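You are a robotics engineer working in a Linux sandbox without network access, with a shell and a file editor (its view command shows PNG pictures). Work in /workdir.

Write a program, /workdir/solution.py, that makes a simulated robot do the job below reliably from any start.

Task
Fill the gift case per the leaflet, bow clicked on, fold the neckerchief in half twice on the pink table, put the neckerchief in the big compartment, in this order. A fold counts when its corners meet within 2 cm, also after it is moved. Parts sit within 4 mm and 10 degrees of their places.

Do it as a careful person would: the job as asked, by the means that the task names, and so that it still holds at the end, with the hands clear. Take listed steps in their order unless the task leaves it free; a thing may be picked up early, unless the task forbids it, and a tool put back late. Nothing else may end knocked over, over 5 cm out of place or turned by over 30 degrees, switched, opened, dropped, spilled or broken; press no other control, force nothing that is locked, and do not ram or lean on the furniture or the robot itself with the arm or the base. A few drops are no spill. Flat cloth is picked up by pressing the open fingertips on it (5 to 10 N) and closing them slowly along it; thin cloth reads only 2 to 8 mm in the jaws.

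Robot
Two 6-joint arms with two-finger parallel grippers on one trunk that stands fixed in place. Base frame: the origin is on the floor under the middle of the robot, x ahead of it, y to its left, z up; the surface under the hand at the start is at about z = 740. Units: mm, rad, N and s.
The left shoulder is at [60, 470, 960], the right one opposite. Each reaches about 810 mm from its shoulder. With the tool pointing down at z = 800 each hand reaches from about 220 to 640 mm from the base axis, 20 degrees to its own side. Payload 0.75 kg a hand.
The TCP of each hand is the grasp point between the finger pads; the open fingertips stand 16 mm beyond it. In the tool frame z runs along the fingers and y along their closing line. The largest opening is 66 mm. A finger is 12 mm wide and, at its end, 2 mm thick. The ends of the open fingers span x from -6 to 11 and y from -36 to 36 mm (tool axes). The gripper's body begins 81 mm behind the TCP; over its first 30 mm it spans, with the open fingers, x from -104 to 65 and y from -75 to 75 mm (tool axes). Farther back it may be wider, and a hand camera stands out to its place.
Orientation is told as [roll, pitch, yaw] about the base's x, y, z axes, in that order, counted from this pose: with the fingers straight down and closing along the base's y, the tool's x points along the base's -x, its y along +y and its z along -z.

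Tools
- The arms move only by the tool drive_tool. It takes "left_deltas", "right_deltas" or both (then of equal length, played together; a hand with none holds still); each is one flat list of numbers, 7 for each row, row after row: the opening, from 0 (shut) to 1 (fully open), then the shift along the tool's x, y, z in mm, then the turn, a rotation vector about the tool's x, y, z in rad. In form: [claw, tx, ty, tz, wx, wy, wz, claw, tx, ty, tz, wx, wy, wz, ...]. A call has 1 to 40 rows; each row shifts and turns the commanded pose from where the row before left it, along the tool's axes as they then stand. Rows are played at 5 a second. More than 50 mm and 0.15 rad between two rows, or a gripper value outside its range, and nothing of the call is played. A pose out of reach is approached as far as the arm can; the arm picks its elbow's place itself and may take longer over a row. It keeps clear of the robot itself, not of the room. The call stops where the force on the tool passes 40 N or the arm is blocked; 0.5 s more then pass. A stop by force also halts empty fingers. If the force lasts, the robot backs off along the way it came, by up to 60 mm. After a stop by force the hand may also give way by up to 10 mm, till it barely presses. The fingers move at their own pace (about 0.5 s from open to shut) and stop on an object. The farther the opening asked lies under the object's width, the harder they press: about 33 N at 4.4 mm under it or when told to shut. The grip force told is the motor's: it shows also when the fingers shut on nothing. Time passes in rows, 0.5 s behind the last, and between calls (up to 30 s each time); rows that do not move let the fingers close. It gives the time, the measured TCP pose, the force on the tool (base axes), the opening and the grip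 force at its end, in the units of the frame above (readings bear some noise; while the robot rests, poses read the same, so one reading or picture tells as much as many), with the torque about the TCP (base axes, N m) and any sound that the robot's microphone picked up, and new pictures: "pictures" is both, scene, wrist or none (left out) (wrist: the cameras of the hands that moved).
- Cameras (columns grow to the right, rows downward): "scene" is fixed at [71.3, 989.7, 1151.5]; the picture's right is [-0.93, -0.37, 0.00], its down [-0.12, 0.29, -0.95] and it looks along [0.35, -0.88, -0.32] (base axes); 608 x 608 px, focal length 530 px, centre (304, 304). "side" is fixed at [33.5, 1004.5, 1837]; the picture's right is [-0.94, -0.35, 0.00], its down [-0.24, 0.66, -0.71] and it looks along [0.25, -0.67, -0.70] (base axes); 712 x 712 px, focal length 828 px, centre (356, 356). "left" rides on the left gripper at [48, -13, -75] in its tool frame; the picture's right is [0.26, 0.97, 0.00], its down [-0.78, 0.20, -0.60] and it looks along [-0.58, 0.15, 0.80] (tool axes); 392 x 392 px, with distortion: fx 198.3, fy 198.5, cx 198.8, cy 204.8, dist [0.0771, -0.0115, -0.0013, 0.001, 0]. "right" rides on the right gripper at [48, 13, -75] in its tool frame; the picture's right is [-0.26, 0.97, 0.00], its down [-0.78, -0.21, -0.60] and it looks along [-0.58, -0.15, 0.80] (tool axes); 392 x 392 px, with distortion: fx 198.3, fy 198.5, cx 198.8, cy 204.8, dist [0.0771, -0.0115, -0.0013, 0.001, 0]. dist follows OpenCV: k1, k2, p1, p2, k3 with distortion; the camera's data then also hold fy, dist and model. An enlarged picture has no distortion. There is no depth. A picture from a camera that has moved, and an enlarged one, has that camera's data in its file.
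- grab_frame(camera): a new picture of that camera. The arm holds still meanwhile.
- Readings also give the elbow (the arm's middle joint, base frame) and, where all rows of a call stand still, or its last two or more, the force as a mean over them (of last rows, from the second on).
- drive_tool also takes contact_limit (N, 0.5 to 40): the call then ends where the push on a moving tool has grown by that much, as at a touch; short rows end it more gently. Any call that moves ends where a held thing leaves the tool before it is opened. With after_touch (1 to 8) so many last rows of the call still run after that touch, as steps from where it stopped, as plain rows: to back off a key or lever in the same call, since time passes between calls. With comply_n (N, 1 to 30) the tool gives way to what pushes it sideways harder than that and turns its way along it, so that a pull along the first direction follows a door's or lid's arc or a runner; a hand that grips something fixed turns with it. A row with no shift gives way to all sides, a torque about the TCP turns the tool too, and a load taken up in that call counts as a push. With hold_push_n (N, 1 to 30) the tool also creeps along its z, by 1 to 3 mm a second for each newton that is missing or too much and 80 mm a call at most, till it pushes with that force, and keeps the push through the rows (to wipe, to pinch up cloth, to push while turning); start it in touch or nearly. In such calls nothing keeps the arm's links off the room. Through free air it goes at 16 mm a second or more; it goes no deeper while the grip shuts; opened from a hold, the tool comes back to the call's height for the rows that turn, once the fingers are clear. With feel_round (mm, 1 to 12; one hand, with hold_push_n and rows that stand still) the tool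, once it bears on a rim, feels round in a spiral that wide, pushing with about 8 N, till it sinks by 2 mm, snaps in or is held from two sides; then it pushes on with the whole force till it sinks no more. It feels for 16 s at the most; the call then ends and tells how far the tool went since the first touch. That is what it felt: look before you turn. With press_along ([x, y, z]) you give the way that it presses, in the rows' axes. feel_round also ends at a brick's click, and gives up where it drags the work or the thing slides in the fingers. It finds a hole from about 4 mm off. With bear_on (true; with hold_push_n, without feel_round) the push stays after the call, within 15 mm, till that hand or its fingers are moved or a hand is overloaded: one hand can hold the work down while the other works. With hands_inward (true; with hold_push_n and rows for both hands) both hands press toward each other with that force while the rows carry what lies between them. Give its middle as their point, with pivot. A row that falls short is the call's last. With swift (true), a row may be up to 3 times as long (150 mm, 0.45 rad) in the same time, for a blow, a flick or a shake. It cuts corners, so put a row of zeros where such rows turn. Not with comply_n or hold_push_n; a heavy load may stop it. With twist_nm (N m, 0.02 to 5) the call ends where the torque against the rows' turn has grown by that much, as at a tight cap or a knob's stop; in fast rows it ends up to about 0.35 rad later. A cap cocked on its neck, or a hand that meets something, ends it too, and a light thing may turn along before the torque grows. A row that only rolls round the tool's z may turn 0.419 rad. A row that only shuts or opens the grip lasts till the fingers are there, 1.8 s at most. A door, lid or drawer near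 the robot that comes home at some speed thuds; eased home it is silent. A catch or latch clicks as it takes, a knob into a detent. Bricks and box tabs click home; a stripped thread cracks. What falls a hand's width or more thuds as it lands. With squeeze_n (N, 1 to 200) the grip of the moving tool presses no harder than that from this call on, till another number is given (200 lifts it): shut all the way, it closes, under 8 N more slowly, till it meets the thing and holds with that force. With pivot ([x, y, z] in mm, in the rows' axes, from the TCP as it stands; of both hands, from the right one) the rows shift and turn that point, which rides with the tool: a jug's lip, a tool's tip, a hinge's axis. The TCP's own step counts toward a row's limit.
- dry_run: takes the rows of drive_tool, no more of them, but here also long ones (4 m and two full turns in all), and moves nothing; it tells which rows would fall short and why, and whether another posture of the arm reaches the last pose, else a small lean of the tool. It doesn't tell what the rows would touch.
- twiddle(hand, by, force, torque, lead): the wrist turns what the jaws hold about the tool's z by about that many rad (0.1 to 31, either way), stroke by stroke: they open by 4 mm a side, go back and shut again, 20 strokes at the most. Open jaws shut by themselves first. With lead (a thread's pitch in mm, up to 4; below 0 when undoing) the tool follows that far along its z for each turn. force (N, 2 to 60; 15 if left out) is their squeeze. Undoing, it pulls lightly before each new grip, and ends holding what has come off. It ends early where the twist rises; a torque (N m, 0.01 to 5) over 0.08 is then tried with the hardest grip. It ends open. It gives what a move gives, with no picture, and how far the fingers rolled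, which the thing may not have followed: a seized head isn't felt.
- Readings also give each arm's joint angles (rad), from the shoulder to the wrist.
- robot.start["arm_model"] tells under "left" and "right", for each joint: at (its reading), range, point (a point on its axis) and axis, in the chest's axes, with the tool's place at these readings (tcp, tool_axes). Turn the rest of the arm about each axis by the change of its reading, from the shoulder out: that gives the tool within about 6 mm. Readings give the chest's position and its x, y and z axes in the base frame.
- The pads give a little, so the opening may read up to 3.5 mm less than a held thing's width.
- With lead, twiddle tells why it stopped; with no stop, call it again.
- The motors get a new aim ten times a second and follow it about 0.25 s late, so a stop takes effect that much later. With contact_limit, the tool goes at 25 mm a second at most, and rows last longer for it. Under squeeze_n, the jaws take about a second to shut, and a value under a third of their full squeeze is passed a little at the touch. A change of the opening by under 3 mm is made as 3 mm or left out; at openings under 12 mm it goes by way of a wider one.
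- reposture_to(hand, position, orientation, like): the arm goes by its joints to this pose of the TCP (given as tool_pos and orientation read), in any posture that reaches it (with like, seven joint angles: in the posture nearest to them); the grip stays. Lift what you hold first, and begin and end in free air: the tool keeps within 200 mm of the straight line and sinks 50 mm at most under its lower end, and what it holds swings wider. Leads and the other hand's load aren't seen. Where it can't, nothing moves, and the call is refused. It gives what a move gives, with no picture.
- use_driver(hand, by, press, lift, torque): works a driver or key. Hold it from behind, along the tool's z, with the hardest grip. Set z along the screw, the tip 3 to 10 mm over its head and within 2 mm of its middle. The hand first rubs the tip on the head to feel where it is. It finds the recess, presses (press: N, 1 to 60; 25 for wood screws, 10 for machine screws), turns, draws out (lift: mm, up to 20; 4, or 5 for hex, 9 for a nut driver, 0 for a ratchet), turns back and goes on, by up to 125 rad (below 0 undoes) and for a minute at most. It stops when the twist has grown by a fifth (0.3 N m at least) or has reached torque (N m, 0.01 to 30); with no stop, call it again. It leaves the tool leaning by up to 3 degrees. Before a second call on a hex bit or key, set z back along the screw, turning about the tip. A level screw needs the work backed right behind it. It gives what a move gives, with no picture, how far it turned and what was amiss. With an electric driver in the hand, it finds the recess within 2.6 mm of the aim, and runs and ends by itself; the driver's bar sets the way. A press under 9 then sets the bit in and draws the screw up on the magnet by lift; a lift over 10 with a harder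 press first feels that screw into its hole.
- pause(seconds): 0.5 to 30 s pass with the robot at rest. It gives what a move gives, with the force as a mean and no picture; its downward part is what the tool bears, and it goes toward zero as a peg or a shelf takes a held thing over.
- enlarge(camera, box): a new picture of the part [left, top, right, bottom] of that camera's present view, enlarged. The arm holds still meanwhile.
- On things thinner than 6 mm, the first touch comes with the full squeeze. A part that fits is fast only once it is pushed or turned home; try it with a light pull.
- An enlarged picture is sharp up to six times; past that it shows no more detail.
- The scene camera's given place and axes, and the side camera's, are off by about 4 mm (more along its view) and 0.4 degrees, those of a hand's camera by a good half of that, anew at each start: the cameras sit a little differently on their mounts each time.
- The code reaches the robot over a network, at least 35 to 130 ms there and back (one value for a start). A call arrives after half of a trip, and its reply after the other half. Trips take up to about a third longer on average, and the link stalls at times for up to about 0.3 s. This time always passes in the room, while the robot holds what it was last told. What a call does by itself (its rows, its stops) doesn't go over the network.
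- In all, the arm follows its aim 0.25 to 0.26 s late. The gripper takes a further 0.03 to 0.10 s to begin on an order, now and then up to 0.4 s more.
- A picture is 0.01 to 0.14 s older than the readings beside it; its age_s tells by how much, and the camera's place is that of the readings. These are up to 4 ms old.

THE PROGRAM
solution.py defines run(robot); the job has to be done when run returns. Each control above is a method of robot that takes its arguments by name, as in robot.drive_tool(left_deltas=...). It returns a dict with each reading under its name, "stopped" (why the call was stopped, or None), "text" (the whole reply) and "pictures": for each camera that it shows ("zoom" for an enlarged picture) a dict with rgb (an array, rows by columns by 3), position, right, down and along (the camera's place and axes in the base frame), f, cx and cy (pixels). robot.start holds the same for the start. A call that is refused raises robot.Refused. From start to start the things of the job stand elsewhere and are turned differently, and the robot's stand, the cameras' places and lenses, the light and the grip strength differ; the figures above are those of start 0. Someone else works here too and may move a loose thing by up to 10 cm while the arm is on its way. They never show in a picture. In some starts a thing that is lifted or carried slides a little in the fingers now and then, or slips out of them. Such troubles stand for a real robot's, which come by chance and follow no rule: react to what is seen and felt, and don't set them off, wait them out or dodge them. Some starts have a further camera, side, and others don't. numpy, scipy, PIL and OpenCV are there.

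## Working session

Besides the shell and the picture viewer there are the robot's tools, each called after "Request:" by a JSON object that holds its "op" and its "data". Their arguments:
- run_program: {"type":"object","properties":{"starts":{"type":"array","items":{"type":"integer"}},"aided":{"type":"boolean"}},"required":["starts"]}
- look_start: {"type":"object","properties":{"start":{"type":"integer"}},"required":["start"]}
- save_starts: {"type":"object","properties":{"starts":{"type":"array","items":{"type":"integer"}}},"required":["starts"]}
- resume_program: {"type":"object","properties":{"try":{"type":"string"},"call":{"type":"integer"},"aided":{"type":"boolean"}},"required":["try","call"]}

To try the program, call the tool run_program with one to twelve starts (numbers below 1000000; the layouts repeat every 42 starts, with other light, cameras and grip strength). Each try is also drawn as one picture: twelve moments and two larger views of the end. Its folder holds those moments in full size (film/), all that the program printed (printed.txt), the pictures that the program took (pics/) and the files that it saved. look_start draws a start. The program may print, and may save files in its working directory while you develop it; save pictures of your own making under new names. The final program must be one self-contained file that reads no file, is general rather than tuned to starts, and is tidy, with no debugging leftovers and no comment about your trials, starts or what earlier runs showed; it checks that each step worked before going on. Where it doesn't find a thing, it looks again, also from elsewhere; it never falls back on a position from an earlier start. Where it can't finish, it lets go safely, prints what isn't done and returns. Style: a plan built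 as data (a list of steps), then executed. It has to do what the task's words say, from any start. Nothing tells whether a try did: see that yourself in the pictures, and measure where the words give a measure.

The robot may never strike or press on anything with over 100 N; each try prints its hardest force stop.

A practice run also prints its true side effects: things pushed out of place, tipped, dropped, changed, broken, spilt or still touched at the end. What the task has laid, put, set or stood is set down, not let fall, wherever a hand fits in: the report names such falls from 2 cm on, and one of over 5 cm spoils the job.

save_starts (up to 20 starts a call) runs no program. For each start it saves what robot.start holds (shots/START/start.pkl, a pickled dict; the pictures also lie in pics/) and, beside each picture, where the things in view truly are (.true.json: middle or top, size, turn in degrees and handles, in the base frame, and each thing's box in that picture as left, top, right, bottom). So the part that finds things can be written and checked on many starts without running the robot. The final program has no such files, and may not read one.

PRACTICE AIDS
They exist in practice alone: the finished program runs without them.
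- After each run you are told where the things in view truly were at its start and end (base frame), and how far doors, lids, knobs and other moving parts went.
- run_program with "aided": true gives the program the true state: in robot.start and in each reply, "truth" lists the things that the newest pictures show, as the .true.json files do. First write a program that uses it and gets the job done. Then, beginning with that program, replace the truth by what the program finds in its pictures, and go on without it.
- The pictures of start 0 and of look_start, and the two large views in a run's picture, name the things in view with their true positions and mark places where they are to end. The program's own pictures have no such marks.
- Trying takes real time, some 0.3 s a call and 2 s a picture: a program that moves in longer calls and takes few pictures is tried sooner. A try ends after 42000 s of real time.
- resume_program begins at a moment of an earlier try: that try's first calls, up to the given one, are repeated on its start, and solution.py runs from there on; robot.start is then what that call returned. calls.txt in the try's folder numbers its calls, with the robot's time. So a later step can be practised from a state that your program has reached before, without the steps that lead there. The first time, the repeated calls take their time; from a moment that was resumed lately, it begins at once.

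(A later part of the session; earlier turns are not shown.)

```bash
cd /workdir && cat src/sc_folding.py src/sz_plan.py src/dev.py
```

```text
# ---------------------------------------------------------------------------------------------
# Folding the cloth and putting it away
# ---------------------------------------------------------------------------------------------

class Fold:
    """Both hands take the near edge, so far in from its ends, and lay it on the far edge.

    They land off that by (x, y), since the pleats between the fingers unroll when they are let go.
    """

    def __init__(self, layers, opening, insets, landing):
        self.layers, self.opening, self.insets, self.landing = layers, opening, insets, landing


def edge_hand(arm, lean):
    """In the cloth's frame: the hand that closes along x, with its camera on the left, leaning to its own side."""
    return on_top(hand_at((0, 0, 0), -QUARTER, arm.sign * lean))


def first_in_reach(pinches, others=()):
    """The first of the pinches that is in reach and keeps clear of the hands at the others."""
    hands = [apply(other.above(0), ARM_POINTS[5]) for other in others]
    for pinch in pinches:
        if pinch.arm.leeway(pinch.above(30)) > 0.1 and pinch.arm.leeway(pinch.stroke(0)) > -0.07 and all(
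                ARM_SHAPES[5].distances(apply(inv(pinch.above(height)), points)).min() > 14
                for points in hands for height in (0, 25)):
            return pinch
    raise Trouble("the neckerchief is out of reach")


def edge_pinches(fold, corners):
    """The least leaning pinches at the two corners, the right one first."""
    pinches = {}
    for arm in sorted(corners, key=lambda arm: arm.sign):
        edge = corners[arm] @ frame((0, -arm.sign * fold.insets[arm.side], 0))
        options = (Pinch(arm, edge, edge_hand(arm, lean), fold.opening, fold.layers) for lean in LEANS)
        pinches[arm] = first_in_reach(options, pinches.values())
    return pinches


def near_corners(world, pose):
    return {arm: pose @ frame(world.cloth.shape.high * (-1, arm.sign, 0)) for arm in world.arms.values()}


def take_near_edge(world, fold):
    """Pinches both ends of the near edge; a hand that misses measures its corner anew."""
    corners = near_corners(world, world.cloth.pose())
    empty = list(edge_pinches(fold, corners))
    for _ in range(4):
        pinches = edge_pinches(fold, corners)
        for arm in empty:
            arm.grip = fold.opening
            travel(world, arm, lean_into_reach(arm, frame((0, 30 * min(arm.sign, 0), 0)) @ pinches[arm].above(50)))
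            corners[arm] = find_corner(world, arm, corners[arm], (-1, arm.sign))
            near(world, "CORNER " + arm.side, corners[arm])  # DEV
        pinches = edge_pinches(fold, corners)
        pick_up([pinches[arm] for arm in empty])
        held(world, "HELD", world.cloth.pose(), empty)  # DEV
        empty = [arm for arm in pinches if not holding(arm)]
        if not empty:
            return pinches
    raise Trouble("the fingers get no hold of the neckerchief")


class Hem:
    """The edge that both hands hold.  Its way is told from the place where it is to land."""

    def __init__(self, world, fold, pinches):
        right, left = (pinch.spot() for pinch in pinches.values())
        self.world, self.fold = world, fold
        self.place, self.half = between(left, right, 2)[0], norm((left - right)[:3, 3]) / 2
        self.hands = {arm: pinch.hand for arm, pinch in pinches.items()}

    def pose(self, arm, x, y, z):
        """The hand at its end of the hem, turned a little if it has to keep clear of the case."""
        room = Room(self.world, arm, [self.world.cloth], parked=True)
        spot = self.place @ frame((x, y + arm.sign * (self.half + 1), z))
        poses = [spot @ yawed(turn) @ self.hands[arm] for turn in (0, 0.08, -0.08, 0.16, -0.16, 0.3, -0.3)]
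        return best_of(poses, lambda pose: room.arm_gap(lean_into_reach(arm, pose)), 15)

    def go(self, x, y, z, step=10.0, learn=0.0):
        carry({arm: self.pose(arm, x, y, z) for arm in self.hands}, step, learn)
        if not all(map(holding, self.hands)):
            raise Trouble("the neckerchief has slipped out")

    def aim(self, behind):
        """Measures the far corners, which creep along while the cloth is lifted."""
        reach = self.half + self.fold.insets["right"]
        right, left = (find_corner(self.world, arm, self.place @ frame((0, arm.sign * reach, 0)), (1, arm.sign), behind)
                       for arm in self.hands)
        turn = np.clip(heading((inv(right) @ left)[:, 3]) - QUARTER, -0.2, 0.2)
        self.place = right @ yawed(turn) @ frame((0, reach, 0))
        near(self.world, "SEEN left", left), near(self.world, "SEEN right", right)  # DEV


def lay_over(world, hem):
    """Lifts the hem high, so that the far edge creeps into reach, lays the lower half out again and the upper on it.

    A hem of two layers stays curled: its open end is tipped forward as it lands, and then smoothed out.
    """
    right, (x, y), curls = world.arms["right"], hem.fold.landing, hem.fold.layers > 1
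    aside = np.clip(apply(inv(hem.place), world.case.pose()[:3, 3] + (20, -166, 0))[1] - hem.half, -40, 40)
    for height in (50, 120, 210):
        hem.go(0, aside * (height > 50), height)
        held(world, "AT%d_" % height, hem.place, [right])  # DEV
    hem.place = hem.place @ frame((130, aside, 0))
    hem.aim(60)
    hem.go(-178, 0, 160)
    shot(world, "up")  # DEV
    hem.go(x - 101, 0, 135)
    hem.go(x - 51, y, 100, 8, 0.7)
    hem.aim(25)
    hem.hands[right] = on_top(frame(turn=(0, 0.7 * curls, 0)) @ hem.hands[right])
    hem.go(x - 16, y, 54, 8, 0.7)
    hem.go(x - 2, y, 24, 6, 0.7)
    checkpoint(world, "over%d" % hem.fold.layers, hem)  # DEV
    hem.go(x, y, 2.5 + 1.2 * hem.fold.layers)
    hem_result(world, "LAND", hem)  # DEV
    release(hem.hands, 7)
    hem_result(world, "REL", hem)  # DEV
    world.cloth.layers *= 2
    world.cloth.put(None, hem.place @ frame((-80, 0, 0), (0, 0, 0 if curls else QUARTER)), np.zeros(6))
    if curls:
        smooth(world, right, hem.place @ frame((x - 23, y - hem.half, 0)))
        hem_result(world, "END", hem)  # DEV


def beside_case(world, x, y, gap):
    """A place on the table, moved sideways as far as the gap to the case's middle and the table's edge demand."""
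    return x, np.clip(y, *(world.case.pose()[1, 3] - gap - (185, 0))), TABLE_Z


def room_behind(world, fold, pose):
    """How much nearer to the robot's stand the hands could come when they pinch the cloth at that pose."""
    hands = []
    for arm, pinch in edge_pinches(fold, near_corners(world, pose)).items():
        hand = pinch.stroke(pinch.opening)
        hands += [hand, link_frames(arm.side, arm.tool.readings_at(hand))[-1]]
    return min(STAND.distances(apply(hand, ARM_POINTS[5])).min() for hand in hands) - 12


def folding_place(world, fold):
    """Where the near left corner is to lie: turned to the left arm and well out, as far as the leaflet allows."""
    def room(corner):
        pose = corner @ frame(world.cloth.shape.high * (1, -1, 0))
        behind = room_behind(world, fold, pose)
        return behind > 5, min(room_round(world, frame((-20, 0, 0)) @ pose, 32) - 20, behind)

    return max((frame(beside_case(world, 286 - 2.5 * k, -145, 211), (0, 0, max(0.22 - 0.02 * k, 0.03))) for k in range(16)),
               key=room)


def fold_cloth(world, fold):
    cloth, arm = world.cloth, world.arms["right"]
    if cloth.layers == fold.layers:
        note("PLACE", folding_place(world, fold)[:2, 3])  # DEV
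        lay_ready(world, arm, folding_place(world, fold), (-1, 1), lambda: room_behind(world, fold, cloth.pose()) > 0)
        lay_over(world, Hem(world, fold, take_near_edge(world, fold)))
    look_at_cloth(world, arm)
    checkpoint(world, "fold%d" % fold.layers)  # DEV


def swing_round(world):
    """Draws the far end of the strip round, so that it can be turned without meeting the case."""
    slide(world, world.arms["right"], frame(beside_case(world, world.cloth.pose()[0, 3] + 35, -270, 336)), (120, -15, 0))


def compartment(world):
    """The frame at the middle of the big compartment's floor whose x points to the folding place."""
    return world.case.pose() @ frame((28, 0, FLOOR), (0, 0, -QUARTER))


def distance(arm, pose):
    return norm((pose[:3, 3] - SHOULDERS[arm.side])[:2])


def stow_cloth(world):
    """Takes the packet by its last crease and draws it over the wall, so low that it stays flat."""
    cloth, middle, right = world.cloth, compartment(world), world.arms["right"]
    arm = right if distance(right, middle) < 692 else world.arms["left"]
    lay_ready(world, right, middle @ frame((157, 0, -FLOOR)), (-1, 0))
    result(world, "FLAT", cloth.pose())  # DEV
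    checkpoint(world, "ready")  # DEV
    crease = cloth.pose() @ frame((-cloth.shape.high[0], 0, 0))
    pinch = first_in_reach(Pinch(arm, crease, on_top(hand_at((0, 0, 0), QUARTER, lean)), 38, 3, 0.7) for lean in LEANS)
    make_way(world, arm)
    arm.grip = pinch.opening
    travel(world, arm, lean_into_reach(arm, pinch.above(60)))
    pick_up([pinch])
    carry({arm: middle @ frame((135, 0, 56)) @ pinch.hand}, 8)
    if not holding(arm):
        raise Trouble("the fingers get no hold of it")
    for x, z in ((75, 52), (20, 39), (max(-42, distance(arm, middle) - 716), 10)):
        carry({arm: middle @ on_top(hand_at((x, 0, 0), QUARTER), z)}, 8)
        note("GAP", filled(world, arm))  # DEV
    release([arm], 16)
    cloth.put(None, middle, np.zeros(6))
    result(world, "INCASE", middle)  # DEV


def centre_cloth(world):
    """Sees to it that the packet lies on the compartment's floor, clear of the walls."""
    middle = compartment(world)
    arm = min(world.arms.values(), key=lambda arm: distance(arm, middle))
    points = apply(inv(middle), silhouette(world, list(views_of_cloth(world, arm)), middle[2, 3])[0]) * (1, 1, 0)
    inside = points[abs(points).max(1) < 90]
    if len(inside) < 1500:
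        raise Trouble("it does not lie in the compartment")
    miss = (points.min(0) + points.max(0)) / 2
    note("INSIDE", points.min(0), points.max(0), len(inside))  # DEV
    if norm(miss) > 24 or len(inside) < 3200:
        world.cloth.put(None, middle @ frame(miss), np.zeros(6))
        slide(world, arm, middle, inside.mean(0) - miss)
        result(world, "SLID", middle)  # DEV
        raise Trouble("it lay against a wall")


# ---------------------------------------------------------------------------------------------
# The plan
# ---------------------------------------------------------------------------------------------

CELL_X = -108.25
INTO_SLOTS = [(0, 0, 34), (0, 0, 21)]
ALONG_DIVIDER = [(-3, 0, 41), (-3, 0, 35), (1.4, 0, 33.5), (1.4, 0, 26), (0, 0, 21)]
INTO_CELL = [(0, 0, 42), (0, 0, 10)]
PLAN = [
    ("look round", survey, ()),
    ("draw the case near", draw_case_near, ()),
    ("long divider", fit_part, (LONG, Place((-79, 0, FLOOR + 19), QUARTER, INTO_SLOTS, (1.5, 2.5)))),
    *[("short divider", fit_part, (SHORT, Place((CELL_X, y, FLOOR + 19), 0, ALONG_DIVIDER, (0, 1.3))))
      for y in (-50, 0, 50)],
    ("incense box", fit_part, (INCENSE, Place((CELL_X, -75.5, FLOOR + 39), 0, INTO_CELL))),
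    ("soap box", fit_part, (SOAP, Place((CELL_X, 75.5, FLOOR + 39), 0, INTO_CELL))),
    ("amber oil bottle", fit_part, (AMBER, Place((CELL_X, -25, FLOOR + 45), 0, INTO_CELL))),
    ("rose water bottle", fit_part, (ROSE, Place((CELL_X, 25, FLOOR + 45), 0, INTO_CELL))),
    ("greeting card", fit_part,
     (GREETING, Place((PIN_X, CLIP_Y, RIM + 23), QUARTER, [(0, 0, 16), (0, 0, 5)], (1.5, 0)))),
    ("bow", fit_part, (RIBBON, Place((PIN_X, 0, RIM + 12), 0, [(0, 0, 11), (0, 0, 2)], (1.5, 1.5), clicks=True))),
    ("first fold", fold_cloth, (Fold(1, 34, {"left": 21, "right": 17}, (-9, -4)),)),
    ("swing the neckerchief round", swing_round, ()),
    ("second fold", fold_cloth, (Fold(2, 38, {"left": 21, "right": 24}, (-23, -8)),)),
    ("neckerchief into the big compartment", stow_cloth, ()),
    ("neckerchief clear of the walls", centre_cloth, ()),
]
TRIES = 6


def carry_out(world, name, action, arguments):
    """Repeats a step till its own checks pass; tells whether they did."""
    for _ in range(TRIES):
        try:
            let_go(world)
            action(world, *arguments)
            return True
        except (Trouble, world.robot.Refused) as trouble:
            print(f"{name}: {trouble}")
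            note("TROUBLE", trouble)  # DEV
    return False


def clear_hands(world):
    for arm in world.arms.values():
        park(world, arm)


def run(robot):
    world = World(robot)
    undone = list(itertools.dropwhile(lambda step: carry_out(world, *step), PLAN))
    carry_out(world, "take the hands clear", clear_hands, ())
    print("Not done: " + ", ".join(name for name, _, _ in undone) if undone else "All done.")


import contextlib, pickle, time, os, traceback
np.set_printoptions(precision=2, suppress=True, linewidth=200)
DEV = dict(n=0, t=0.0, moves=[], draw=True, dir='.', last=None)


def note(*words):
    print('%.0f' % DEV['t'], *[('%.2f' % w if isinstance(w, (float, np.floating)) else w.round(1) if isinstance(w, np.ndarray) and w.dtype.kind == 'f' else w) for w in words])


def record(reply):
    DEV['t'] = reply['time_s']
    if reply['stopped'] or 'short' in reply['text'] or 'measured one' in reply['text']:
        note('STOP', [l[:40] + l[40:].split('as the arm can')[-1][:90] for l in reply['text'].split('\n') if 'stopped in' in l or 'reach' in l])


def trace(view, node, outline, share):
    if not DEV['draw']:
        return
    if not hasattr(view, 'im'):
        DEV['n'] += 1
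        view.id = DEV['n']
        view.im = np.clip(view.rgb[..., ::-1], 0, 255).astype(np.uint8).copy()
        view.k = 0
    if len(outline) >= 12:
        view.pose = view.camera.pose()
        off, q = outline.match(2)
        for u, g in zip(outline.pixels, q):
            cv2.circle(view.im, tuple(np.round(u * 16).astype(int)), 6, (0, 255, 0) if g > 0.25 else (255, 255, 0), -1, cv2.LINE_AA, 4)
        view.k += 1
        cv2.putText(view.im, '%s %.2f' % (node.name, share), (3, 14 + 12 * view.k), 0, 0.4, (255, 255, 255), 1)
    cv2.imwrite('%s/v%03d_%s.jpg' % (DEV['dir'], view.id, view.camera.name), view.im, [1, 92])


class Recorder:
    def __init__(self, robot):
        self.robot, self.start, self.Refused, self.log, self.truth = robot, robot.start, robot.Refused, [('start', {}, robot.start)], {}

    def __getattr__(self, name):
        def call(**k):
            r = getattr(self.robot, name)(**k)
            self.log.append((name, k, r))
            if r.get('truth'):
                new = {t['name'] for t in r['truth']}
                same = DEV.get('truth_t') == DEV['t']
                DEV['truth'] = r['truth'] + [t for t in DEV.get('truth') or [] if t['name'] not in new or (same and t['centre'] not in [u.get('centre') for u in r['truth']] if 'centre' in t else False)]
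                DEV['truth_t'] = DEV['t']
            return r
        return call


def devrun(main):
    def go(robot):
        rec = Recorder(robot)
        with contextlib.redirect_stdout(open('out.txt', 'w', buffering=1)):
            try:
                t = time.time()
                main(rec)
            except Exception:
                print(traceback.format_exc())
            finally:
                print('real', time.time() - t, 'cpu', time.process_time())
                pickle.dump(DEV['moves'], open('moves.pkl', 'wb'))
                pickle.dump([(n, k, {a: ({c: {d: e for d, e in p.items() if d != 'rgb'} for c, p in b.items()} if a == 'pictures' else b) for a, b in r.items()}) for n, k, r in rec.log], open('log.pkl', 'wb'))
    return go


def compare(world, names=None):
    tr = DEV.get('truth') or []
    c = [t for t in tr if t['name'] == 'gift case']
    if not c:
        return
    M = frame((*c[0]['centre'][:2], 740), (0, 0, np.radians(c[0]['yaw'] + 90))) @ inv(world.case.pose())
    out = []
    for p in world.things:
        T = M @ p.pose()
        ts = [t for t in tr if t['name'] == p.name]
        if names and (p.name not in names or p is not next(x for x in world.parts if x.name == p.name and not x.place)):
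            continue
        if ts:
            t = min(ts, key=lambda t: norm(T[:3, 3] - t['centre']))
            n = 360 / getattr(getattr(p, 'kind', None), 'symmetry', 4)
            out.append('%s %s %.0f' % (p.name[:5], (T[:3, 3] - t['centre']).round(1), 0 if n < 20 else (np.degrees(heading(T[:, 0])) - t.get('yaw', 0) + 45) % 90 - 45))
        else:
            out.append('%s @%s %.0f' % (p.name[:7], T[:3, 3].round(), np.degrees(heading(T[:, 0]))))
    note('ERR', '; '.join(out), 'MISSING', [p.name for p in world.parts if p not in world.things])


def true_misfit(part, place):
    tr = DEV.get('truth') or []
    c = [t for t in tr if t['name'] == 'gift case']
    ts = [t for t in tr if t['name'] == part.name]
    if not c or not ts:
        return None
    M = inv(frame((*c[0]['centre'][:2], 740), (0, 0, np.radians(c[0]['yaw'] + 90))))
    t = min(ts, key=lambda t: norm(apply(M, t['centre']) - place.local[:3, 3]))
    return '%s yaw %s tilt %s case %s %s' % ((apply(M, t['centre']) - place.local[:3, 3]).round(1), t['yaw'], t.get('tilt'), c[0]['centre'][:2], c[0]['yaw'])


def all_steps(robot, first=0, last=99):
    world = DEV['world'] = World(robot)
    for name, f, a in PLAN[:2] + PLAN[max(first, 2):last]:
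        note('STEP', name)
        if not carry_out(world, name, f, a):
            return note('FAILED', name)


def variant():
    for k in range(99):
        try:
            os.mkdir('/workdir/tmp/var/%d' % k)
            note('VARIANT', k)
            return k
        except FileExistsError:
            pass


def true(world):
    """true corners in the belief's frame (tied by the case)"""
    for cam in world.fixed_cameras[::-1] + ['right', 'left']:
        tr = world.robot.grab_frame(camera=cam).get('truth') if world.robot.start.get('truth') else None
        t = [t for t in tr or [] if t['name'] == 'neckerchief']
        if t:
            c = DEV['corners'] = np.array(t[0]['own_corners'], float); DEV['top'] = int(t[0]['top_z'] - 740), t[0].get('lies_open')
            if world.cloth.layers == 1 and c[:, 2].max() < 742 and norm(c[0] - c[3]) > 300:
                DEV['M'] = world.cloth.pose() @ inv(frame((*c.mean(0)[:2], 740), (0, 0, heading(c[2] - c[1] + c[3] - c[0]))))
            return apply(DEV.get('M', np.eye(4)), c)


def ints(a):
    return str(np.round(a).astype(int).tolist()).replace(' ', '')


def near(world, tag, F):
    c = true(world)
    if c is not None:
        d = apply(inv(F), c); note(tag, ints(d[norm(d, axis=1) < 60]))


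def filled(world, arm):
    K = world.case.pose(); r = Room(world, arm, world.things)
    r.solids += [(CASE, inv(K))] + [(a[0].shape, inv(K @ a[1].local)) for _, _, a in PLAN if len(a) == 2 and isinstance(a[0], Kind)]
    return int(r.arm_gap(arm.pose()))


def held(world, tag, F, arms):
    c = true(world)
    if c is not None:
        ds = [apply(inv(F), c) - apply(inv(F), a.tip()) for a in arms]
        note(tag + str(world.cloth.layers), *[ints(d[norm(d, axis=1) < 70]) for d in ds])


def shot(world, tag, pts=None):
    if DEV.get('shots') is not False and world.robot.start.get('truth'):
        if pts is None:
            m = true(world); pts = np.r_[m + 30, m - 30, m - (70, 0, 0)]
        v = world.picture('scene', pts); DEV['k'] = DEV.get('k', 0) + 1
        if v:
            cv2.imwrite('c%02d_%s%d.jpg' % (DEV['k'], tag, world.cloth.layers), np.clip(v.rgb[..., ::-1], 0, 255).astype(np.uint8))


def result(world, tag, F):
    c = true(world)
    if c is not None:
        pairs = [(0, 3), (1, 2)] if world.cloth.layers == 1 else list(itertools.combinations(range(4), 2))
        d = np.array([c[i] - c[j] for i, j in pairs])
        rel = (d if len(d) == 2 else c[:3] - c[3]) @ F[:3, :3]
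        note(tag + str(world.cloth.layers), 'gap %d xy %d' % (round(norm(d, axis=1).max()), round(norm(d[:, :2], axis=1).max())), ints(rel), ints(apply(inv(F), c)[3 if len(rel) == 3 else 2, :2]), *DEV['top'])
        shot(world, tag)


def hem_result(world, tag, hem):
    if hem.fold.layers > 1 or tag != 'LAND':
        result(world, tag, hem.place @ frame((0, -hem.half - hem.fold.insets["right"], 0)))


def checkpoint(world, tag, extra=None):
    import sys, types
    if not DEV.get('checkpoints'):
        return
    m = sys.modules[__name__] = types.ModuleType(__name__); m.__dict__.update(globals())

    class P(pickle.Pickler):
        def persistent_id(self, o):
            return 'robot' if o is world.robot else 'none' if isinstance(o, np.ndarray) and o.size > 140000 and o is not world.belief.cov else known.get(id(o))
    known = constants(); known = {id(v): k for k, v in known.items()}
    P(open('cp_%s.pkl' % tag, 'wb')).dump((world, extra, {k: DEV[k] for k in ('M', 't') if k in DEV}))
    note('CHECKPOINT', tag, len(world.robot.log) - 1)


def constants():
    c = {k: v for k, v in globals().items() if isinstance(v, (Shape, Kind))}
    c.update({'plan%d_%d' % (i, j): a for i, step in enumerate(PLAN) for j, a in enumerate(step[2])})
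    return c


def restore(robot, tags):
    """finds the checkpoint whose joints match robot.start"""
    import sys, types, glob
    m = sys.modules[__name__] = types.ModuleType(__name__); m.__dict__.update(globals()); known = constants()

    class U(pickle.Unpickler):
        def persistent_load(self, k):
            return robot if k == 'robot' else known.get(k)
    for f in sorted(glob.glob('/workdir/runs/%s.pkl' % tags)):
        world, extra, dev = U(open(f, 'rb')).load()
        if all(norm(a.tool.joints - joints_for(s, frame(robot.start[s + '_tool_pos'], Rotation.from_euler('xyz', robot.start[s + '_orientation']).as_rotvec()) @ TOOL_DOWN)) < 0.004 for s, a in world.arms.items()):
            DEV.update(dev); note('RESTORED', f.split('/')[-2:])
            return world, extra
    raise Trouble('no checkpoint')


def draw_silhouette(views, grid, mask, free):
    ims = [np.uint8(np.clip(sample(v.rgb, v.project(grid))[..., ::-1], 0, 255)) * v.shows(v.project(grid))[..., None] for v in views]
    ims = [cv2.resize(i, None, fx=2, fy=2) for i in ims]
    for i in ims:
        cv2.drawContours(i, cv2.findContours(cv2.resize(np.uint8(mask), None, fx=2, fy=2), cv2.RETR_LIST, cv2.CHAIN_APPROX_NONE)[0], -1, (0, 255, 0), 1)
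    DEV['k'] = DEV.get('k', 0) + 1
    cv2.imwrite('s%02d.jpg' % DEV['k'], np.hstack([i[110:-110, 110:-110][::-1] for i in ims]))
```

```bash
cd /workdir && cat src/s5_arm.py src/sa_sight.py; cat tools/g.sh tools/o.sh; cat tmp/t2.py; cat tmp/exp.py
```

```text
# ---------------------------------------------------------------------------------------------
# Moving an arm
# ---------------------------------------------------------------------------------------------

class Arm:
    """Drives one soft arm: each joint is aimed past its goal by its sag and its friction."""
    SAG = np.array([0, -0.0025, -0.0015, -0.024, -0.005, 0])
    PLAY = np.array([0.0018, 0.0023, 0.001, 0.0024, 0.003, 0.0025])
    PLAY_PER_LOAD = np.array([0, 0.0015, 0.0013, 0, 0.004, 0])
    GIVE = 0.0028  # rad for each N m

    def __init__(self, robot, belief, side):
        self.robot, self.side, self.sign, self.tool = robot, side, np.sign(SHOULDERS[side][1]), Tool(belief, side)
        self.hand = Node(belief, self.tool, np.eye(4), np.zeros(6), name=side + " hand")
        self.grip, self.bias, self.held, self.heard = FULL_OPENING, np.zeros(6), None, ""
        self.read(robot.start)
        self.command, self.in_step = self.tool.joints, False

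    def read(self, reply):
        if self.hand.shape is None or abs(reply[self.side + "_opening"] - self.tool.opening) > 0.05:
            self.hand.shape = fingers(reply[self.side + "_opening"])
        self.tool.read(reply)
        self.force = np.array(reply[self.side + "_ft_force"])  # DEV
        self.squeeze = reply[self.side + "_finger_force"]
        self.heard += str(reply.get("heard", ""))

    def pose(self):
        return self.tool.pose()

    def shapes(self):
        frames = self.tool.frames()
        return [(shape, frames[link]) for link, shape in [*ARM_SHAPES.items(), (5, self.hand.shape)]]

    def tip(self):
        return apply(self.pose(), FINGERTIP)

    def leeway(self, pose):
        """How far the joints are from their limits at that pose."""
        joints = self.tool.readings_at(pose)
        return min((joints - JOINT_MIN).min(), (JOINT_MAX - joints).min())

    def reaches(self, pose):
        return self.leeway(pose) > 0.03

    def allowed(self, joints):
        """The nearest command that the robot takes: within the joints' ranges, and clear of its stand."""
        joints = np.clip(joints, JOINT_MIN - 0.1 * (JOINT_MIN > 0), JOINT_MAX)
        pose = link_frames(self.side, joints)[-1]
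        lack = 22.5 - STAND.distances(apply(pose, RAIL)).min()
        return joints_for(self.side, frame((lack, 0, 0)) @ pose) if lack > 0 else joints

    def friction(self, joints):
        """The middle and half the width of the band of commands in which the joints stay there."""
        load = gravity_torques(link_frames(self.side, joints))
        return joints + self.bias + self.SAG * load, self.PLAY + self.PLAY_PER_LOAD * abs(load)

    def aims(self, path):
        """Commands that first take up the play and then lead the joints along the path."""
        middle, play = self.friction(self.tool.joints)
        lead, last, aims = np.clip((self.command - middle) / play, -1, 1), self.tool.joints, []
        for joints in path:
            lead = np.clip(lead + (joints - last) / 0.001, -1, 1)
            if not aims:
                aims.append(middle + 0.8 * lead * play)
            middle, play = self.friction(joints)
            aims.append(middle + lead * play)
            last = joints
        return [self.allowed(aim) for aim in aims]

    def follow(self, path, grips=None, learn=0.0, **options):
        drive({self: path}, {self: grips}, learn, **options)

    def move(self, pose, step=8.0, learn=0.0, **options):
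        """Goes in a straight line, by step mm a row."""
        self.follow([self.tool.readings_at(p) for p in line(self.pose(), pose, step)], learn=learn, **options)

    def settle(self, pose, tolerance=1.2, point=FINGERTIP, height=4.5):
        """Lines the point of the tool up over its goal.  It sinks with each try, to keep the play on one side."""
        for attempt in range(5):
            goal = within_reach(self, raised(pose, height * (1 - attempt / 4)))
            self.move(goal, learn=0.5 if attempt else 0.75)
            miss = apply(self.pose(), point) - apply(goal, point)
            if norm(miss * (1, 1, 0.5)) < tolerance * (1 + attempt / 5):
                break
        note("settle", attempt, miss, turn_of(self.pose() @ inv(goal)) * 1e3)  # DEV

    def bent(self, joints, force):
        """The joint readings to aim at so that the hand, held at these, pushes with the force."""
        frames = link_frames(self.side, joints)
        axes, origins = joint_axes(frames)
        return joints + self.GIVE * np.cross(axes, frames[-1][:3, 3] - origins) @ force / 1000

    def push(self, force, path=None, grips=None):
        """Pushes on what the hand touches with the given force, and keeps that up along the poses of a path."""
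        if path is None:
            self.follow([self.bent(self.tool.joints, share * force) for share in (0.4, 0.7, 1, 1)])
        else:
            self.follow([self.bent(self.tool.readings_at(pose), force) for pose in path], grips)

    def set_grip(self, opening, **options):
        self.grip = opening
        self.read(self.robot.drive_tool(**{self.side + "_deltas": [opening / FULL_OPENING] + [0] * 6}, **options))

    def resync(self):
        """Makes the robot's commanded pose equal to ours again; in free air only."""
        self.command, self.in_step = np.clip(self.friction(self.tool.joints)[0], JOINT_MIN, JOINT_MAX), True
        pose = link_frames(self.side, self.command)[-1]
        angles = Rotation.from_matrix((pose @ TOOL_DOWN)[:3, :3]).as_euler("xyz")
        self.read(self.robot.reposture_to(hand=self.side, position=pose[:3, 3].tolist(), orientation=angles.tolist()))


def drive(paths, grips, learn=0.0, **options):
    """Plays equally long paths of joint readings on one or both arms, with an opening for each step if given.

    learn is how much of the final miss goes into the arms' bias.
    """
    rows = {arm: [] for arm in paths}
    for k, aims in enumerate(zip(*[arm.aims(path) for arm, path in paths.items()])):
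        legs = [[link_frames(arm.side, joints)[-1] for joints in (arm.command, aim)] for arm, aim in zip(paths, aims)]
        count = max(len(line(*leg, 48, 0.145)) for leg in legs)
        for arm, aim, (start, end) in zip(paths, aims, legs):
            arm.command = aim
            if k and grips.get(arm) is not None:
                arm.grip = grips[arm][k - 1]
            shift, turn = (inv(start) @ end)[:3, 3] / count, turn_of(inv(start) @ end) / count
            rows[arm] += [[arm.grip / FULL_OPENING, *apply(frame(turn=-turn * i), shift), *turn] for i in range(count)]
    play(rows, **options)
    for arm, path in paths.items():
        arm.bias = np.clip(arm.bias + learn * (path[-1] - arm.tool.joints), -0.025, 0.025)


def play(rows, **options):
    """Sends equally many rows of drive_tool to one or both arms."""
    robot, count = next((arm.robot, len(own)) for arm, own in rows.items())
    for first in range(0, count, 40):
        deltas = {arm.side + "_deltas": np.ravel(own[first:first + 40]).tolist() for arm, own in rows.items()}
        reply = robot.drive_tool(**deltas, **options)
        for arm in rows:
            arm.grip = deltas[arm.side + "_deltas"][-7] * FULL_OPENING
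            arm.read(reply)
        record(reply)  # DEV
        if reply["stopped"] or "now the measured one" in reply["text"] or "out of reach" in reply["text"]:
            for arm in rows:
                arm.command, arm.in_step = arm.tool.joints, False
            raise (Slipped if "left the tool" in reply["text"] else Trouble)("the arm was stopped")


# ---------------------------------------------------------------------------------------------
# Seeing the cloth.  In its frame the next crease runs along y and an open edge lies at -y.
# ---------------------------------------------------------------------------------------------

def closed(mask, size=11):
    disc = cv2.getStructuringElement(cv2.MORPH_ELLIPSE, (size, size))
    return cv2.morphologyEx(np.uint8(mask), cv2.MORPH_CLOSE, disc) > 0


def silhouette(world, views, level):
    """The points at that level which all views take for cloth, and those of them on its rim."""
    steps, centre = np.arange(-320, 321, 2.0), world.cloth.pose()[:3, 3]
    grid = np.stack(np.meshgrid(centre[0] + steps, centre[1] + steps, [level + 2]), -1)[:, :, 0]
    seen = free = np.zeros(grid.shape[:2], bool)
    for view in views:
        at = np.float32(view.project(grid))
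        depth = np.minimum(cast(view, view.arms + world.scene(world.cloth)[1:], view.grid(130))[0], 1e4)
        depth = sample(cv2.erode(np.float32(depth.reshape(130, 130)), np.ones((3, 3))), at / view.size * 130 - 0.5)
        hidden = ~view.shows(at, 2) | (depth < 0.95 * norm(grid - view.pose[:3, 3], axis=2))
        red, blue, _ = np.moveaxis(sample(view.tints, at), -1, 0)
        purple = (blue > 0.17) & (abs(red - 0.4) < 0.24) & ~hidden
        seen, free = seen | closed(purple), free | ~closed(purple | hidden)
    _, labels, stats, _ = cv2.connectedComponentsWithStats(cv2.morphologyEx(np.uint8(seen & ~free), cv2.MORPH_OPEN, None))
    mask = closed((labels > 0) & (stats[labels, cv2.CC_STAT_AREA] > 250), 61)
    draw_silhouette(views, grid, mask, free)  # DEV
    return grid[mask], grid[mask & (cv2.dilate(np.uint8(free), None) > 0)]


def edge_of(rim, axis, sign, span):
    """The line through the rim's points on one side, within a span along it: (slope, offset)."""
    rim = rim[(rim[:, 1 - axis] > span[0]) & (rim[:, 1 - axis] < span[1]) & (sign * rim[:, axis] > 0)]
    if len(rim) < 6:
        raise Trouble("an edge of the neckerchief is hidden")
    along, out = rim[:, 1 - axis], rim[:, axis]
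    edge = 0, np.median(out)
    for scale in (12, 6, 4, 4):
        edge = np.polyfit(along, out, 1, w=1 / (1 + ((out - np.polyval(edge, along)) / scale) ** 2))
    return edge


def outline_cloth(world, views):
    """Fits a rectangle to the folded cloth, by its open edge and the corners at that."""
    cloth, (area, rim) = world.cloth, silhouette(world, views, TABLE_Z)
    if len(area) < 1500:
        raise Trouble("the neckerchief is not to be seen")
    centre, size, angle = cv2.minAreaRect(np.float32(area[:, :2]))
    poses = [frame((*centre, TABLE_Z), (0, 0, np.radians(angle) + k * QUARTER)) for k in range(4)
             if size[k % 2] > 0.65 * size[1 - k % 2]]
    pose = max(poses, key=lambda option: option[:3, 0] @ cloth.pose()[:3, 0])
    x, y, _ = apply(inv(pose), area).max(0)
    pose = pose @ yawed(np.clip(edge_of(apply(inv(pose), rim), 1, -1, (22 - x, x - 22))[0], -0.2, 0.2))
    own = apply(inv(pose), rim)
    span, spot = ((14 - y, 0.3 * y), 25 - y) if cloth.layers == 2 else ((-30, 45), 0)
    xs = [np.polyval(edge_of(own, 0, sign, span), spot) for sign in (-1, 1)]
    ys = [edge_of(own, 1, sign, (-45, 45))[1] for sign in (-1, 1)]
    cloth.put(None, pose @ frame((np.mean(xs), np.mean(ys), 0)), np.zeros(6))
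    cloth.shape = sheet(np.ptp(xs), np.ptp(ys))
    note("OUTLINE", cloth.pose()[:2, 3], np.degrees(heading(cloth.pose()[:, 0])), 2 * cloth.shape.high[:2], np.array(size))  # DEV
    shares = np.ptp([xs, ys], axis=1) / (680 / cloth.layers, 170)
    if shares.min() < 0.65 or shares.max() > 1.15:
        raise Trouble("the neckerchief does not lie folded in half")


def find_spread_cloth(world, arm):
    """Measures the cloth while it still lies spread out; its x is taken to point away from the robot."""
    cloth, arm.grip = world.cloth, FULL_OPENING
    make_way(world, arm)
    if cloth in world.things:
        travel(world, arm, within_reach(arm, hand_at(cloth.pose()[:3, 3] + (-40, 0, 190), 0)))
    if cloth not in world.things or not world.track(cloth, world.pictures(arm, around(cloth, 30)), on_table(2, 0.01)):
        views = look_round(world, arm) + [world.picture(name) for name in world.fixed_cameras]
        candidates = TableMap(views, world.scene(cloth)[2:]).find(CLOTH, ["purple"], [(np.eye(4), spins(15, QUARTER))])
        if not world.identify(cloth, views, candidates, on_table(8, 0.08)):
            raise Trouble("the neckerchief is not to be seen")
    cloth.put(None, max((cloth.pose() @ yawed(angle) for angle in spins(4)), key=lambda pose: pose[0, 0]), on_table(2, 0.01))


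def views_of_cloth(world, arm):
    """Pictures of the folded cloth from above both of its sides."""
    make_way(world, arm)
    arm.grip = FULL_OPENING
    lookouts = [[world.cloth.pose() @ hand_at((0, way * y, 200), way * QUARTER, -0.25) for y in (-40, 80)]
                for way in (1, -1)]
    for pose in min(lookouts, key=lambda poses: sum(strain(arm, pose, 0) for pose in poses)):
        travel(world, arm, within_reach(arm, pose))
        yield world.picture(arm.side)


def look_at_cloth(world, arm):
    if world.cloth.layers == 1:
        find_spread_cloth(world, arm)
    else:
        outline_cloth(world, list(views_of_cloth(world, arm)))


def find_corner(world, arm, guess, way, behind=45):
    """The frame guess, shifted to the cloth's corner that points the given way (signs of x and y)."""
    own = apply(inv(guess), silhouette(world, [world.picture(arm.side)], TABLE_Z - 1)[0])[:, :2] * way
    own = own[((own > (-behind, -120)) & (own < 60)).all(1)]
    if len(own) < 40:
        raise Trouble("a corner of the neckerchief is not to be seen")
    own = own[norm(own - own[own.sum(1).argmax()], axis=1) < 28]
    return guess @ frame((*(np.percentile(own, 98, axis=0) + 1) * way, 0))


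n=$(ls runs | tail -1 | cut -d_ -f1); for d in runs/${n}_*; do echo "== ${d#runs/}"; grep -E "(REL|END|CASE|SLID)[124] gap|TROUBLE|STOP|FAILED${1:+|$1}" $d/out.txt | cut -d' ' -f2- | sed -E 's/ gap//; s/ xy [0-9]+//; s/\],\[/ /g; s/[][]+/ /g' | tr -s ' ' | cut -c1-90; grep -A30 Traceback $d/out.txt | grep -v "^ *[~^]" | tail -5 | head -3; done
n=$(ls runs | tail -1 | cut -d_ -f1); for d in runs/${n}_*; do echo == $d; grep -E "$1" $d/out.txt | cut -c1-${2:-400}; grep -A30 Traceback $d/out.txt | grep -v "^ *[~^]" | tail -5 | head -3; done
import re,glob,json,pickle,numpy as np
for d in sorted(glob.glob('runs/0[678]*')):
    if int(d[5:8])<62: continue
    t=open(d+'/out.txt').read()
    m=re.search(r'(\d+) HELD2 (\[\[\S+\],\[\S+\]\])',t)
    if not m or 'LAND2' not in t: continue
    pre=t[:m.start()]
    c=re.findall(r'CORNER right (\S+)',pre)[-1]; to=re.findall(r'(\d+) touch right \[(.*?)\] \[(.*?)\] \[(.*?)\]',pre)[-1]
    L=pickle.load(open(d+'/log.pkl','rb'))
    g=[i for i,(n,k,r) in enumerate(L) if k.get('squeeze_n')==200 and 'right_deltas' in k and r['time_s']<=int(m[1])+1][-1]
    a,b=L[g-1][2],L[g][2]
    land=json.loads(re.findall(r'LAND2 gap \d+ (?:xy \d+ )?(\S+)',t)[0])[2]
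    print(d[5:].replace('start',''),c,m[2],'dz',to[1].split()[2],'rx',to[2].split()[0],'F',to[3].split()[2],'rise %.1f'%(b['right_tool_pos'][2]-a['right_tool_pos'][2]),'F',b['right_ft_force'][2],'LOST'*(land[0]<-50))
def closeup(world, tag, F, cam, r=40):
    v = world.picture(cam, apply(F @ frame((-15, 15, 0)), centred(2 * r, 2 * r, r))); DEV['k'] = DEV.get('k', 0) + 1
    if v:
        im = np.clip(v.rgb[..., ::-1], 0, 255).astype(np.uint8).copy()
        for i, p in enumerate(v.project(true(world))):
            cv2.putText(im, '1234'[[3, 0, 1, 2].index(i)], (int(p[0]) + 2, int(p[1]) - 2), 0, 0.45, (0, 255, 0), 1); cv2.circle(im, (int(p[0]), int(p[1])), 2, (0, 255, 0), -1)
        cv2.imwrite('z%02d_%s.jpg' % (DEV['k'], tag), im)
def show(world, tag, F):
    result(world, tag, F); closeup(world, tag, F, 'right', 35)
def snap(world, tag):
    m = true(world); pts = np.r_[m + 60, m - 60, [a.tip() + d for a in world.arms.values() for d in (40, -40) if a.tip()[1] < 100 and a.tip()[2] < 960]]
    for cam in world.fixed_cameras[:1]:
        v = world.picture(cam, pts); DEV['k'] = DEV.get('k', 0) + 1
        cv2.imwrite('z%02d_%s.jpg' % (DEV['k'], tag), np.clip(v.rgb[..., ::-1], 0, 255).astype(np.uint8))
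```

```bash
cd /workdir && cat src/s6_world.py src/s7_routes.py; ls runs | tail -40
```

```text
# ---------------------------------------------------------------------------------------------
# The workplace as the robot knows it
# ---------------------------------------------------------------------------------------------

def surface_points(shape, spacing):
    """Points along all edges of a shape."""
    starts, ends = shape.points[shape.edges[:, 0]], shape.points[shape.edges[:, 1]]
    points = np.vstack([np.linspace(a, b, int(norm(b - a) / spacing) + 2) for a, b in zip(starts, ends)])
    return points[np.unique((points / (spacing / 2)).round(), axis=0, return_index=True)[1]]


ARM_POINTS = {link: surface_points(ARM_SHAPES[link], 18) for link in (3, 5)}
FINGER_POINTS = surface_points(fingers(20), 9)


def hand_at(tip, yaw, lean=0.0, towards=None):
    """A tool pose by its fingertips' place; with lean they point out along the heading towards."""
    towards = yaw if towards is None else towards
    return frame(tip, (0, 0, towards)) @ frame(turn=(0, -lean, 0)) @ yawed(yaw - towards) @ TOOL_DOWN @ frame(-FINGERTIP)


class World:
    def __init__(self, robot):
        self.robot, self.belief, self.dice = robot, Belief(), np.random.default_rng(0)
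        self.arms = {side: Arm(robot, self.belief, side) for side in SHOULDERS}
        self.cameras, self.balances, self.first_views = {}, {}, {}
        self.case, self.cloth, self.racks, self.parts, self.things = None, None, [], [], []
        for name, picture in robot.start["pictures"].items():
            self.add_camera(name, picture)
        self.fixed_cameras = [name for name in self.cameras if name not in self.arms]

    def add_camera(self, name, picture):
        axes = Rotation.from_matrix(np.array([picture[key] for key in ("right", "down", "along")]).T)
        pose = frame(picture["position"], axes.as_rotvec())
        if name in self.arms:
            tool = self.arms[name].tool
            camera = Node(self.belief, tool, inv(tool.pose()) @ pose, (2.5, 2, 3.5, 0.004, 0.004, 0.004), name=name)
        else:
            camera = Node(self.belief, None, pose, (6, 6, 6, 0.006, 0.006, 0.006), name=name)
        view = View(picture, camera)
        pixels = view.project(block(np.arange(230, 700, 10), np.arange(-450, 450, 10), [TABLE_Z]))
        colours = sample(view.rgb, pixels[view.shows(pixels)][None])[0]
        pink = (abs(tint(colours) - COLOURS["table"][0]) < (0.13, 0.18, 0.6)).all(1)
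        self.cameras[name] = camera
        self.balances[name] = TABLE_RGB / np.median(colours[pink], 0) if pink.sum() > 50 else np.ones(3)
        self.first_views[name] = View(picture, camera, self.balances[name], self.arm_shapes())

    def add(self, name, shape):
        return Node(self.belief, None, np.eye(4), np.zeros(6), shape, name)

    def scene(self, without=None):
        """The things on the table and the furniture, as (shape, pose)."""
        return [(TABLE, np.eye(4)), (STAND, np.eye(4))] + [(node.shape, node.pose()) for node in self.things
                                                           if node is not without]

    def arm_shapes(self):
        return [entry for arm in self.arms.values() for entry in arm.shapes()]

    def develop(self, name, picture):
        """A view in which the known things have their usual brightness."""
        view = View(picture, self.cameras[name], self.balances[name], self.arm_shapes())
        pixels = view.grid(24)
        colours, tints = cast(view, self.scene() + view.arms, pixels)[3], sample(view.tints, pixels[None])[0]
        excess = [0.0] * 10
        for colour, weight in (("table", 4), ("cream", 2), ("rack", 1), ("wood", 1), ("purple", 1)):
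            misses = tints[colours == colour] - COLOURS[colour][0]
            excess += list(misses[norm(misses[:, :2], axis=1) < 0.12, 2]) * weight
        return View(picture, view.camera, self.balances[name] * np.exp(-1.1 * np.median(excess)), view.arms)

    def picture(self, name, points=None):
        """A new view from a camera, enlarged round the given points; None if it can't show them."""
        camera, whole = self.cameras[name], self.first_views[name]
        if points is None:
            return self.develop(name, self.robot.grab_frame(camera=name)["pictures"][name])
        pixels = whole.project(apply(whole.pose @ inv(camera.pose()), points))
        if not whole.shows(pixels).any():
            return None
        pixels = np.clip(pixels, 0, whole.size)
        width = int(np.clip(np.ptp(pixels, axis=0).max() * 1.1 + 16, whole.size[0] / 6, whole.size.min()))
        corner = np.clip((pixels.min(0) + pixels.max(0) - width) / 2, 0, whole.size - width).astype(int)
        reply = self.robot.enlarge(camera=name, box=[*corner.tolist(), *(corner + width).tolist()])
        return self.develop(name, reply["pictures"]["zoom"])

    def pictures(self, arm, points=None):
        views = [self.picture(name, points) for name in self.fixed_cameras + [arm.side]]
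        return [view for view in views if view]

    def fit(self, views, node, need=0.5):
        return fit(views, node, self.scene(node), self.dice, need)

    def choose(self, node, views, guesses, enough=np.inf):
        """Keeps the best confirmed of the guesses (bonus, pose or None for the present one, spread)."""
        before = best = (UNSEEN + 0.08, self.belief.mean, self.belief.cov, node.parent, node.anchor)
        for bonus, pose, spread in guesses:
            self.belief.mean, self.belief.cov = before[1].copy(), before[2].copy()
            node.parent, node.anchor = before[3:]
            if pose is None:
                node.loosen(spread)
            else:
                node.put(None, pose, spread)
            merit = bonus + self.fit(views, node, 0)
            note("candidate", node.name, node.pose()[:3, 3], bonus, merit - bonus)  # DEV
            if merit > best[0]:
                best = (merit, self.belief.mean, self.belief.cov, node.parent, node.anchor)
            if best[0] > enough:
                break
        _, self.belief.mean, self.belief.cov, node.parent, node.anchor = best
        return best is not before

    def identify(self, node, views, candidates, spread):
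        """Puts the node at one of the candidates (score, pose), if the views confirm it."""
        guesses = [(0.5 * score - 0.05, pose, spread) for score, pose in candidates
                   if score > max(0.04, 0.5 * candidates[0][0])]
        found = self.choose(node, views, guesses)
        if found and node not in self.things:
            self.things.append(node)
        return found

    def track(self, node, views, spread, scales=(1, 4, 4, 12)):
        """Measures a node again that has likely moved by the spread, but maybe by much more."""
        return self.choose(node, views, [(-0.03 * np.log(scale), None, np.multiply(spread, scale))
                                         for scale in scales], 0.7)


# ---------------------------------------------------------------------------------------------
# Finding a way
# ---------------------------------------------------------------------------------------------

class Room:
    """What one arm has to keep clear of."""

    def __init__(self, world, arm, ignore=(), parked=False):
        self.arm = arm
        solids = [(TABLE, np.eye(4)), (STAND, np.eye(4))]
        solids += [(node.shape, node.pose()) for node in world.things if node not in ignore and node is not arm.held]
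        solids += [entry for other in world.arms.values() if other is not arm and not parked for entry in other.shapes()]
        self.solids = [(shape, inv(pose)) for shape, pose in solids]

    def gap(self, points, enough=30.0):
        gap = enough
        for shape, inverse in self.solids:
            local = apply(inverse, points)
            local = local[((local > shape.low - gap) & (local < shape.high + gap)).all(1)]
            if len(local):
                gap = min(gap, shape.distances(local).min())
        return gap

    def arm_gap(self, pose):
        frames = link_frames(self.arm.side, joints_for(self.arm.side, pose))
        return self.gap(np.vstack([apply(frames[link], points) for link, points in ARM_POINTS.items()]))


def finger_points(opening):
    return FINGER_POINTS + np.sign(FINGER_POINTS) * (0, opening / 2 - 10, 0)


def within_reach(arm, pose):
    """The pose, shifted level towards or away from the shoulder as little as it takes."""
    outwards = unit((pose[:3, 3] - LINKS[5, 2] * pose[:3, 2] - SHOULDERS[arm.side]) * (1, 1, 0))
    for shift in sorted(range(-400, 200, 5), key=abs):
        if arm.reaches(frame(outwards * shift) @ pose):
            return frame(outwards * shift) @ pose
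    raise Trouble("out of reach")


def route(arm, goal, load, height, tuck):
    """Poses that lift the load to the height, swing it over, tucked in by so many mm, and lower it."""
    def lifted(pose):
        return raised(pose, max(0, TABLE_Z + height - apply(pose, load)[:, 2].min()))

    start = arm.pose()
    ends = [within_reach(arm, lifted(pose)) for pose in (start, goal)]
    first, last = (joints_for(arm.side, pose) for pose in ends)
    count = int(max(norm(ends[1][:3, 3] - ends[0][:3, 3]) / 35, abs(last - first).max() / 0.13, tuck / 12)) + 1
    swing = []
    for share in np.arange(1, count) / count:
        pose = link_frames(arm.side, first + (last - first) * share)[-1]
        inwards = unit((SHOULDERS[arm.side] - pose[:3, 3]) * (1, 1, 0))
        swing.append(within_reach(arm, lifted(frame(inwards * tuck * np.sin(np.pi * share)) @ pose)))
    return line(start, ends[0], 22) + swing + ends[1:] + line(ends[1], goal, 18)


def travel(world, arm, goal):
    """Takes the hand to the goal, over and round whatever is in the way."""
    room, load = Room(world, arm), finger_points(max(arm.grip, arm.tool.opening))
    if arm.held:
        load = np.r_[load, apply(arm.held.local(), surface_points(arm.held.shape, 12))]

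    def clearance(pose):
        return min(room.gap(apply(pose, load)), room.arm_gap(pose))

    wanted, routes = min(14, clearance(arm.pose()) - 1, clearance(goal) - 1), []
    lowest = 0 if norm((goal - arm.pose())[:2, 3]) < 20 else 62
    for tuck, height in itertools.product((0, 70, 140), (lowest, 90, 118, 170)):
        poses = route(arm, goal, load, height, tuck)
        routes.append((min(map(clearance, poses)), poses))
        if routes[-1][0] >= wanted:
            break
    gap, poses = max(routes, key=lambda entry: entry[0])
    if gap < min(wanted, 3) - 2:
        raise Trouble("no free way for the arm")
    arm.follow([arm.tool.readings_at(pose) for pose in poses])


def park(world, arm):
    rest = hand_at(SHOULDERS[arm.side] * (1, 1.25, 1) + (250, 0, 0), 0)
    if norm(arm.pose()[:3, 3] - rest[:3, 3]) > 60:
        travel(world, arm, rest)


def make_way(world, arm):
    for other in world.arms.values():
        if other is not arm:
            park(world, other)
068_start17
068_start18
068_start47
068_start5
068_start51
068_start9
069_start17
069_start2
069_start4
069_start47
069_start51
069_start9
070_start12
070_start14
070_start17
070_start2
070_start6
070_start8
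071_start17
072_start17
073_start12
074_start12
075_start12
076_start17
077_start12
078_start3
078_start7
079_start17
080_start11
080_start15
080_start16
080_start19
080_start3
080_start7
081_start20
081_start21
081_start22
081_start23
081_start24
081_start26
```

```bash
cd /workdir && sed -i 's/if int(d\[5:8\])<62: continue/if int(d[5:8]) not in (68,69,70,80,81) and int(d[5:8])<82: continue/' tmp/t2.py && python3 tmp/t2.py
```

```text
068_17 [[5,13,1],[0,-4,0]] [[0,-5,1],[-8,-19,12]] dz -0.2 rx 3.9 F 13.6 rise 0.8 F 2.8 
068_18 [[0,-2,3],[-5,-4,0]] [[-5,-16,0],[-13,-21,1]] dz 0. rx -4.5 F 17.4 rise -0.2 F 1.9 
068_47 [[5,-5,8],[-4,1,0]] [[-12,-21,11],[-3,-20,3]] dz -0.3 rx -8.5 F 20.4 rise -0.2 F 6.2 
068_5 [[2,-2,1],[-2,0,0]] [[-5,-12,1],[-1,-22,3]] dz -0.2 rx 1.7 F 16. rise 0.2 F 5.4 
068_51 [[7,-3,10],[-4,0,0]] [[-4,-28,11],[-3,-21,4]] dz 0.2 rx -3.7 F 12.7 rise -0.5 F 3.3 
068_9 [[1,-3,2],[-6,-2,0]] [[-6,-13,4],[-2,-21,3]] dz 0.1 rx -3.7 F 17. rise 0.0 F 1.2 
069_17 [[1,-2,5],[-3,-3,0]] [[-9,-19,3],[-2,-24,1]] dz -0.1 rx -0.8 F 19.5 rise 0.7 F 6.8 
069_2 [[0,-3,6],[-4,-1,0]] [[-15,-8,4],[-19,-21,-18]] dz -0.3 rx -3.7 F 18.1 rise 0.9 F 0.0 LOST
069_4 [[2,-2,6],[-4,3,0]] [[-5,-23,13],[-3,-19,2]] dz 0.2 rx -3.2 F 11. rise -0.5 F -0.6 
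069_47 [[1,-1,7],[-3,-1,0]] [[-7,-16,-1],[-3,-20,0]] dz -0. rx -3.5 F 18.8 rise 0.1 F 7.9 
069_9 [[2,-3,6],[-6,1,0]] [[-7,-23,9],[-14,-16,-3]] dz 0.1 rx 3.4 F 11.1 rise 0.0 F -0.1 LOST
080_11 [[1,-4,6],[-2,7,0]] [[-16,-12,-2],[-10,-13,-8]] dz 0.3 rx -9.4 F 12.1 rise -0.4 F 1.2 LOST
080_15 [[2,-3,6],[-4,-1,0]] [[-9,-20,7],[-2,-21,4]] dz 0.3 rx -1.9 F 20. rise -1.2 F 5.8 
080_16 [[4,-2,7],[1,-2,0]] [[-7,-14,0],[-11,-21,0]] dz -0.1 rx -6.8 F 15.5 rise 0.6 F 1.5 LOST
080_19 [[5,-2,7],[-3,1,0]] [[-9,-15,3],[-1,-20,2]] dz 0.5 rx -4.4 F 11.6 rise 0.8 F 3.6 
080_3 [[6,-1,8],[-3,2,0]] [[-7,-18,0],[-2,-19,4]] dz 0.1 rx 1.8 F 14.7 rise 0.6 F 4.3 
080_7 [[4,-4,5],[-1,0,0]] [[-3,-13,-1],[-3,-21,0]] dz 0.3 rx -4.1 F 13.4 rise -0.4 F 4.7 
081_20 [[4,-1,7],[-2,3,0]] [[-3,-12,0],[-2,-18,0]] dz 0.7 rx -4.8 F 14.1 rise -1.5 F 4.9 
081_21 [[3,0,13],[-2,-2,0]] [[-5,-14,1],[-4,-21,-2]] dz 0.1 rx 4.4 F 13.7 rise 0.4 F 5.3 
081_22 [[5,-3,4],[0,-2,0]] [[-6,-16,1],[-1,-23,1]] dz 0.4 rx -7.1 F 13.6 rise -0.2 F 7.0 
081_23 [[-3,-1,5],[-4,-5,0]] [[-12,-12,1],[-12,-25,7]] dz -0.1 rx -2.8 F 11.5 rise -0.2 F 7.4 
081_24 [[1,-2,2],[-4,0,0]] [[-7,-19,2],[-2,-19,2]] dz 0.1 rx 0.5 F 20.8 rise -0.5 F 1.7 
081_26 [[2,-2,7],[-2,1,0]] [[-8,-14,1],[-2,-21,2]] dz -0.2 rx -1.2 F 18.4 rise 0.8 F 7.0 
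```

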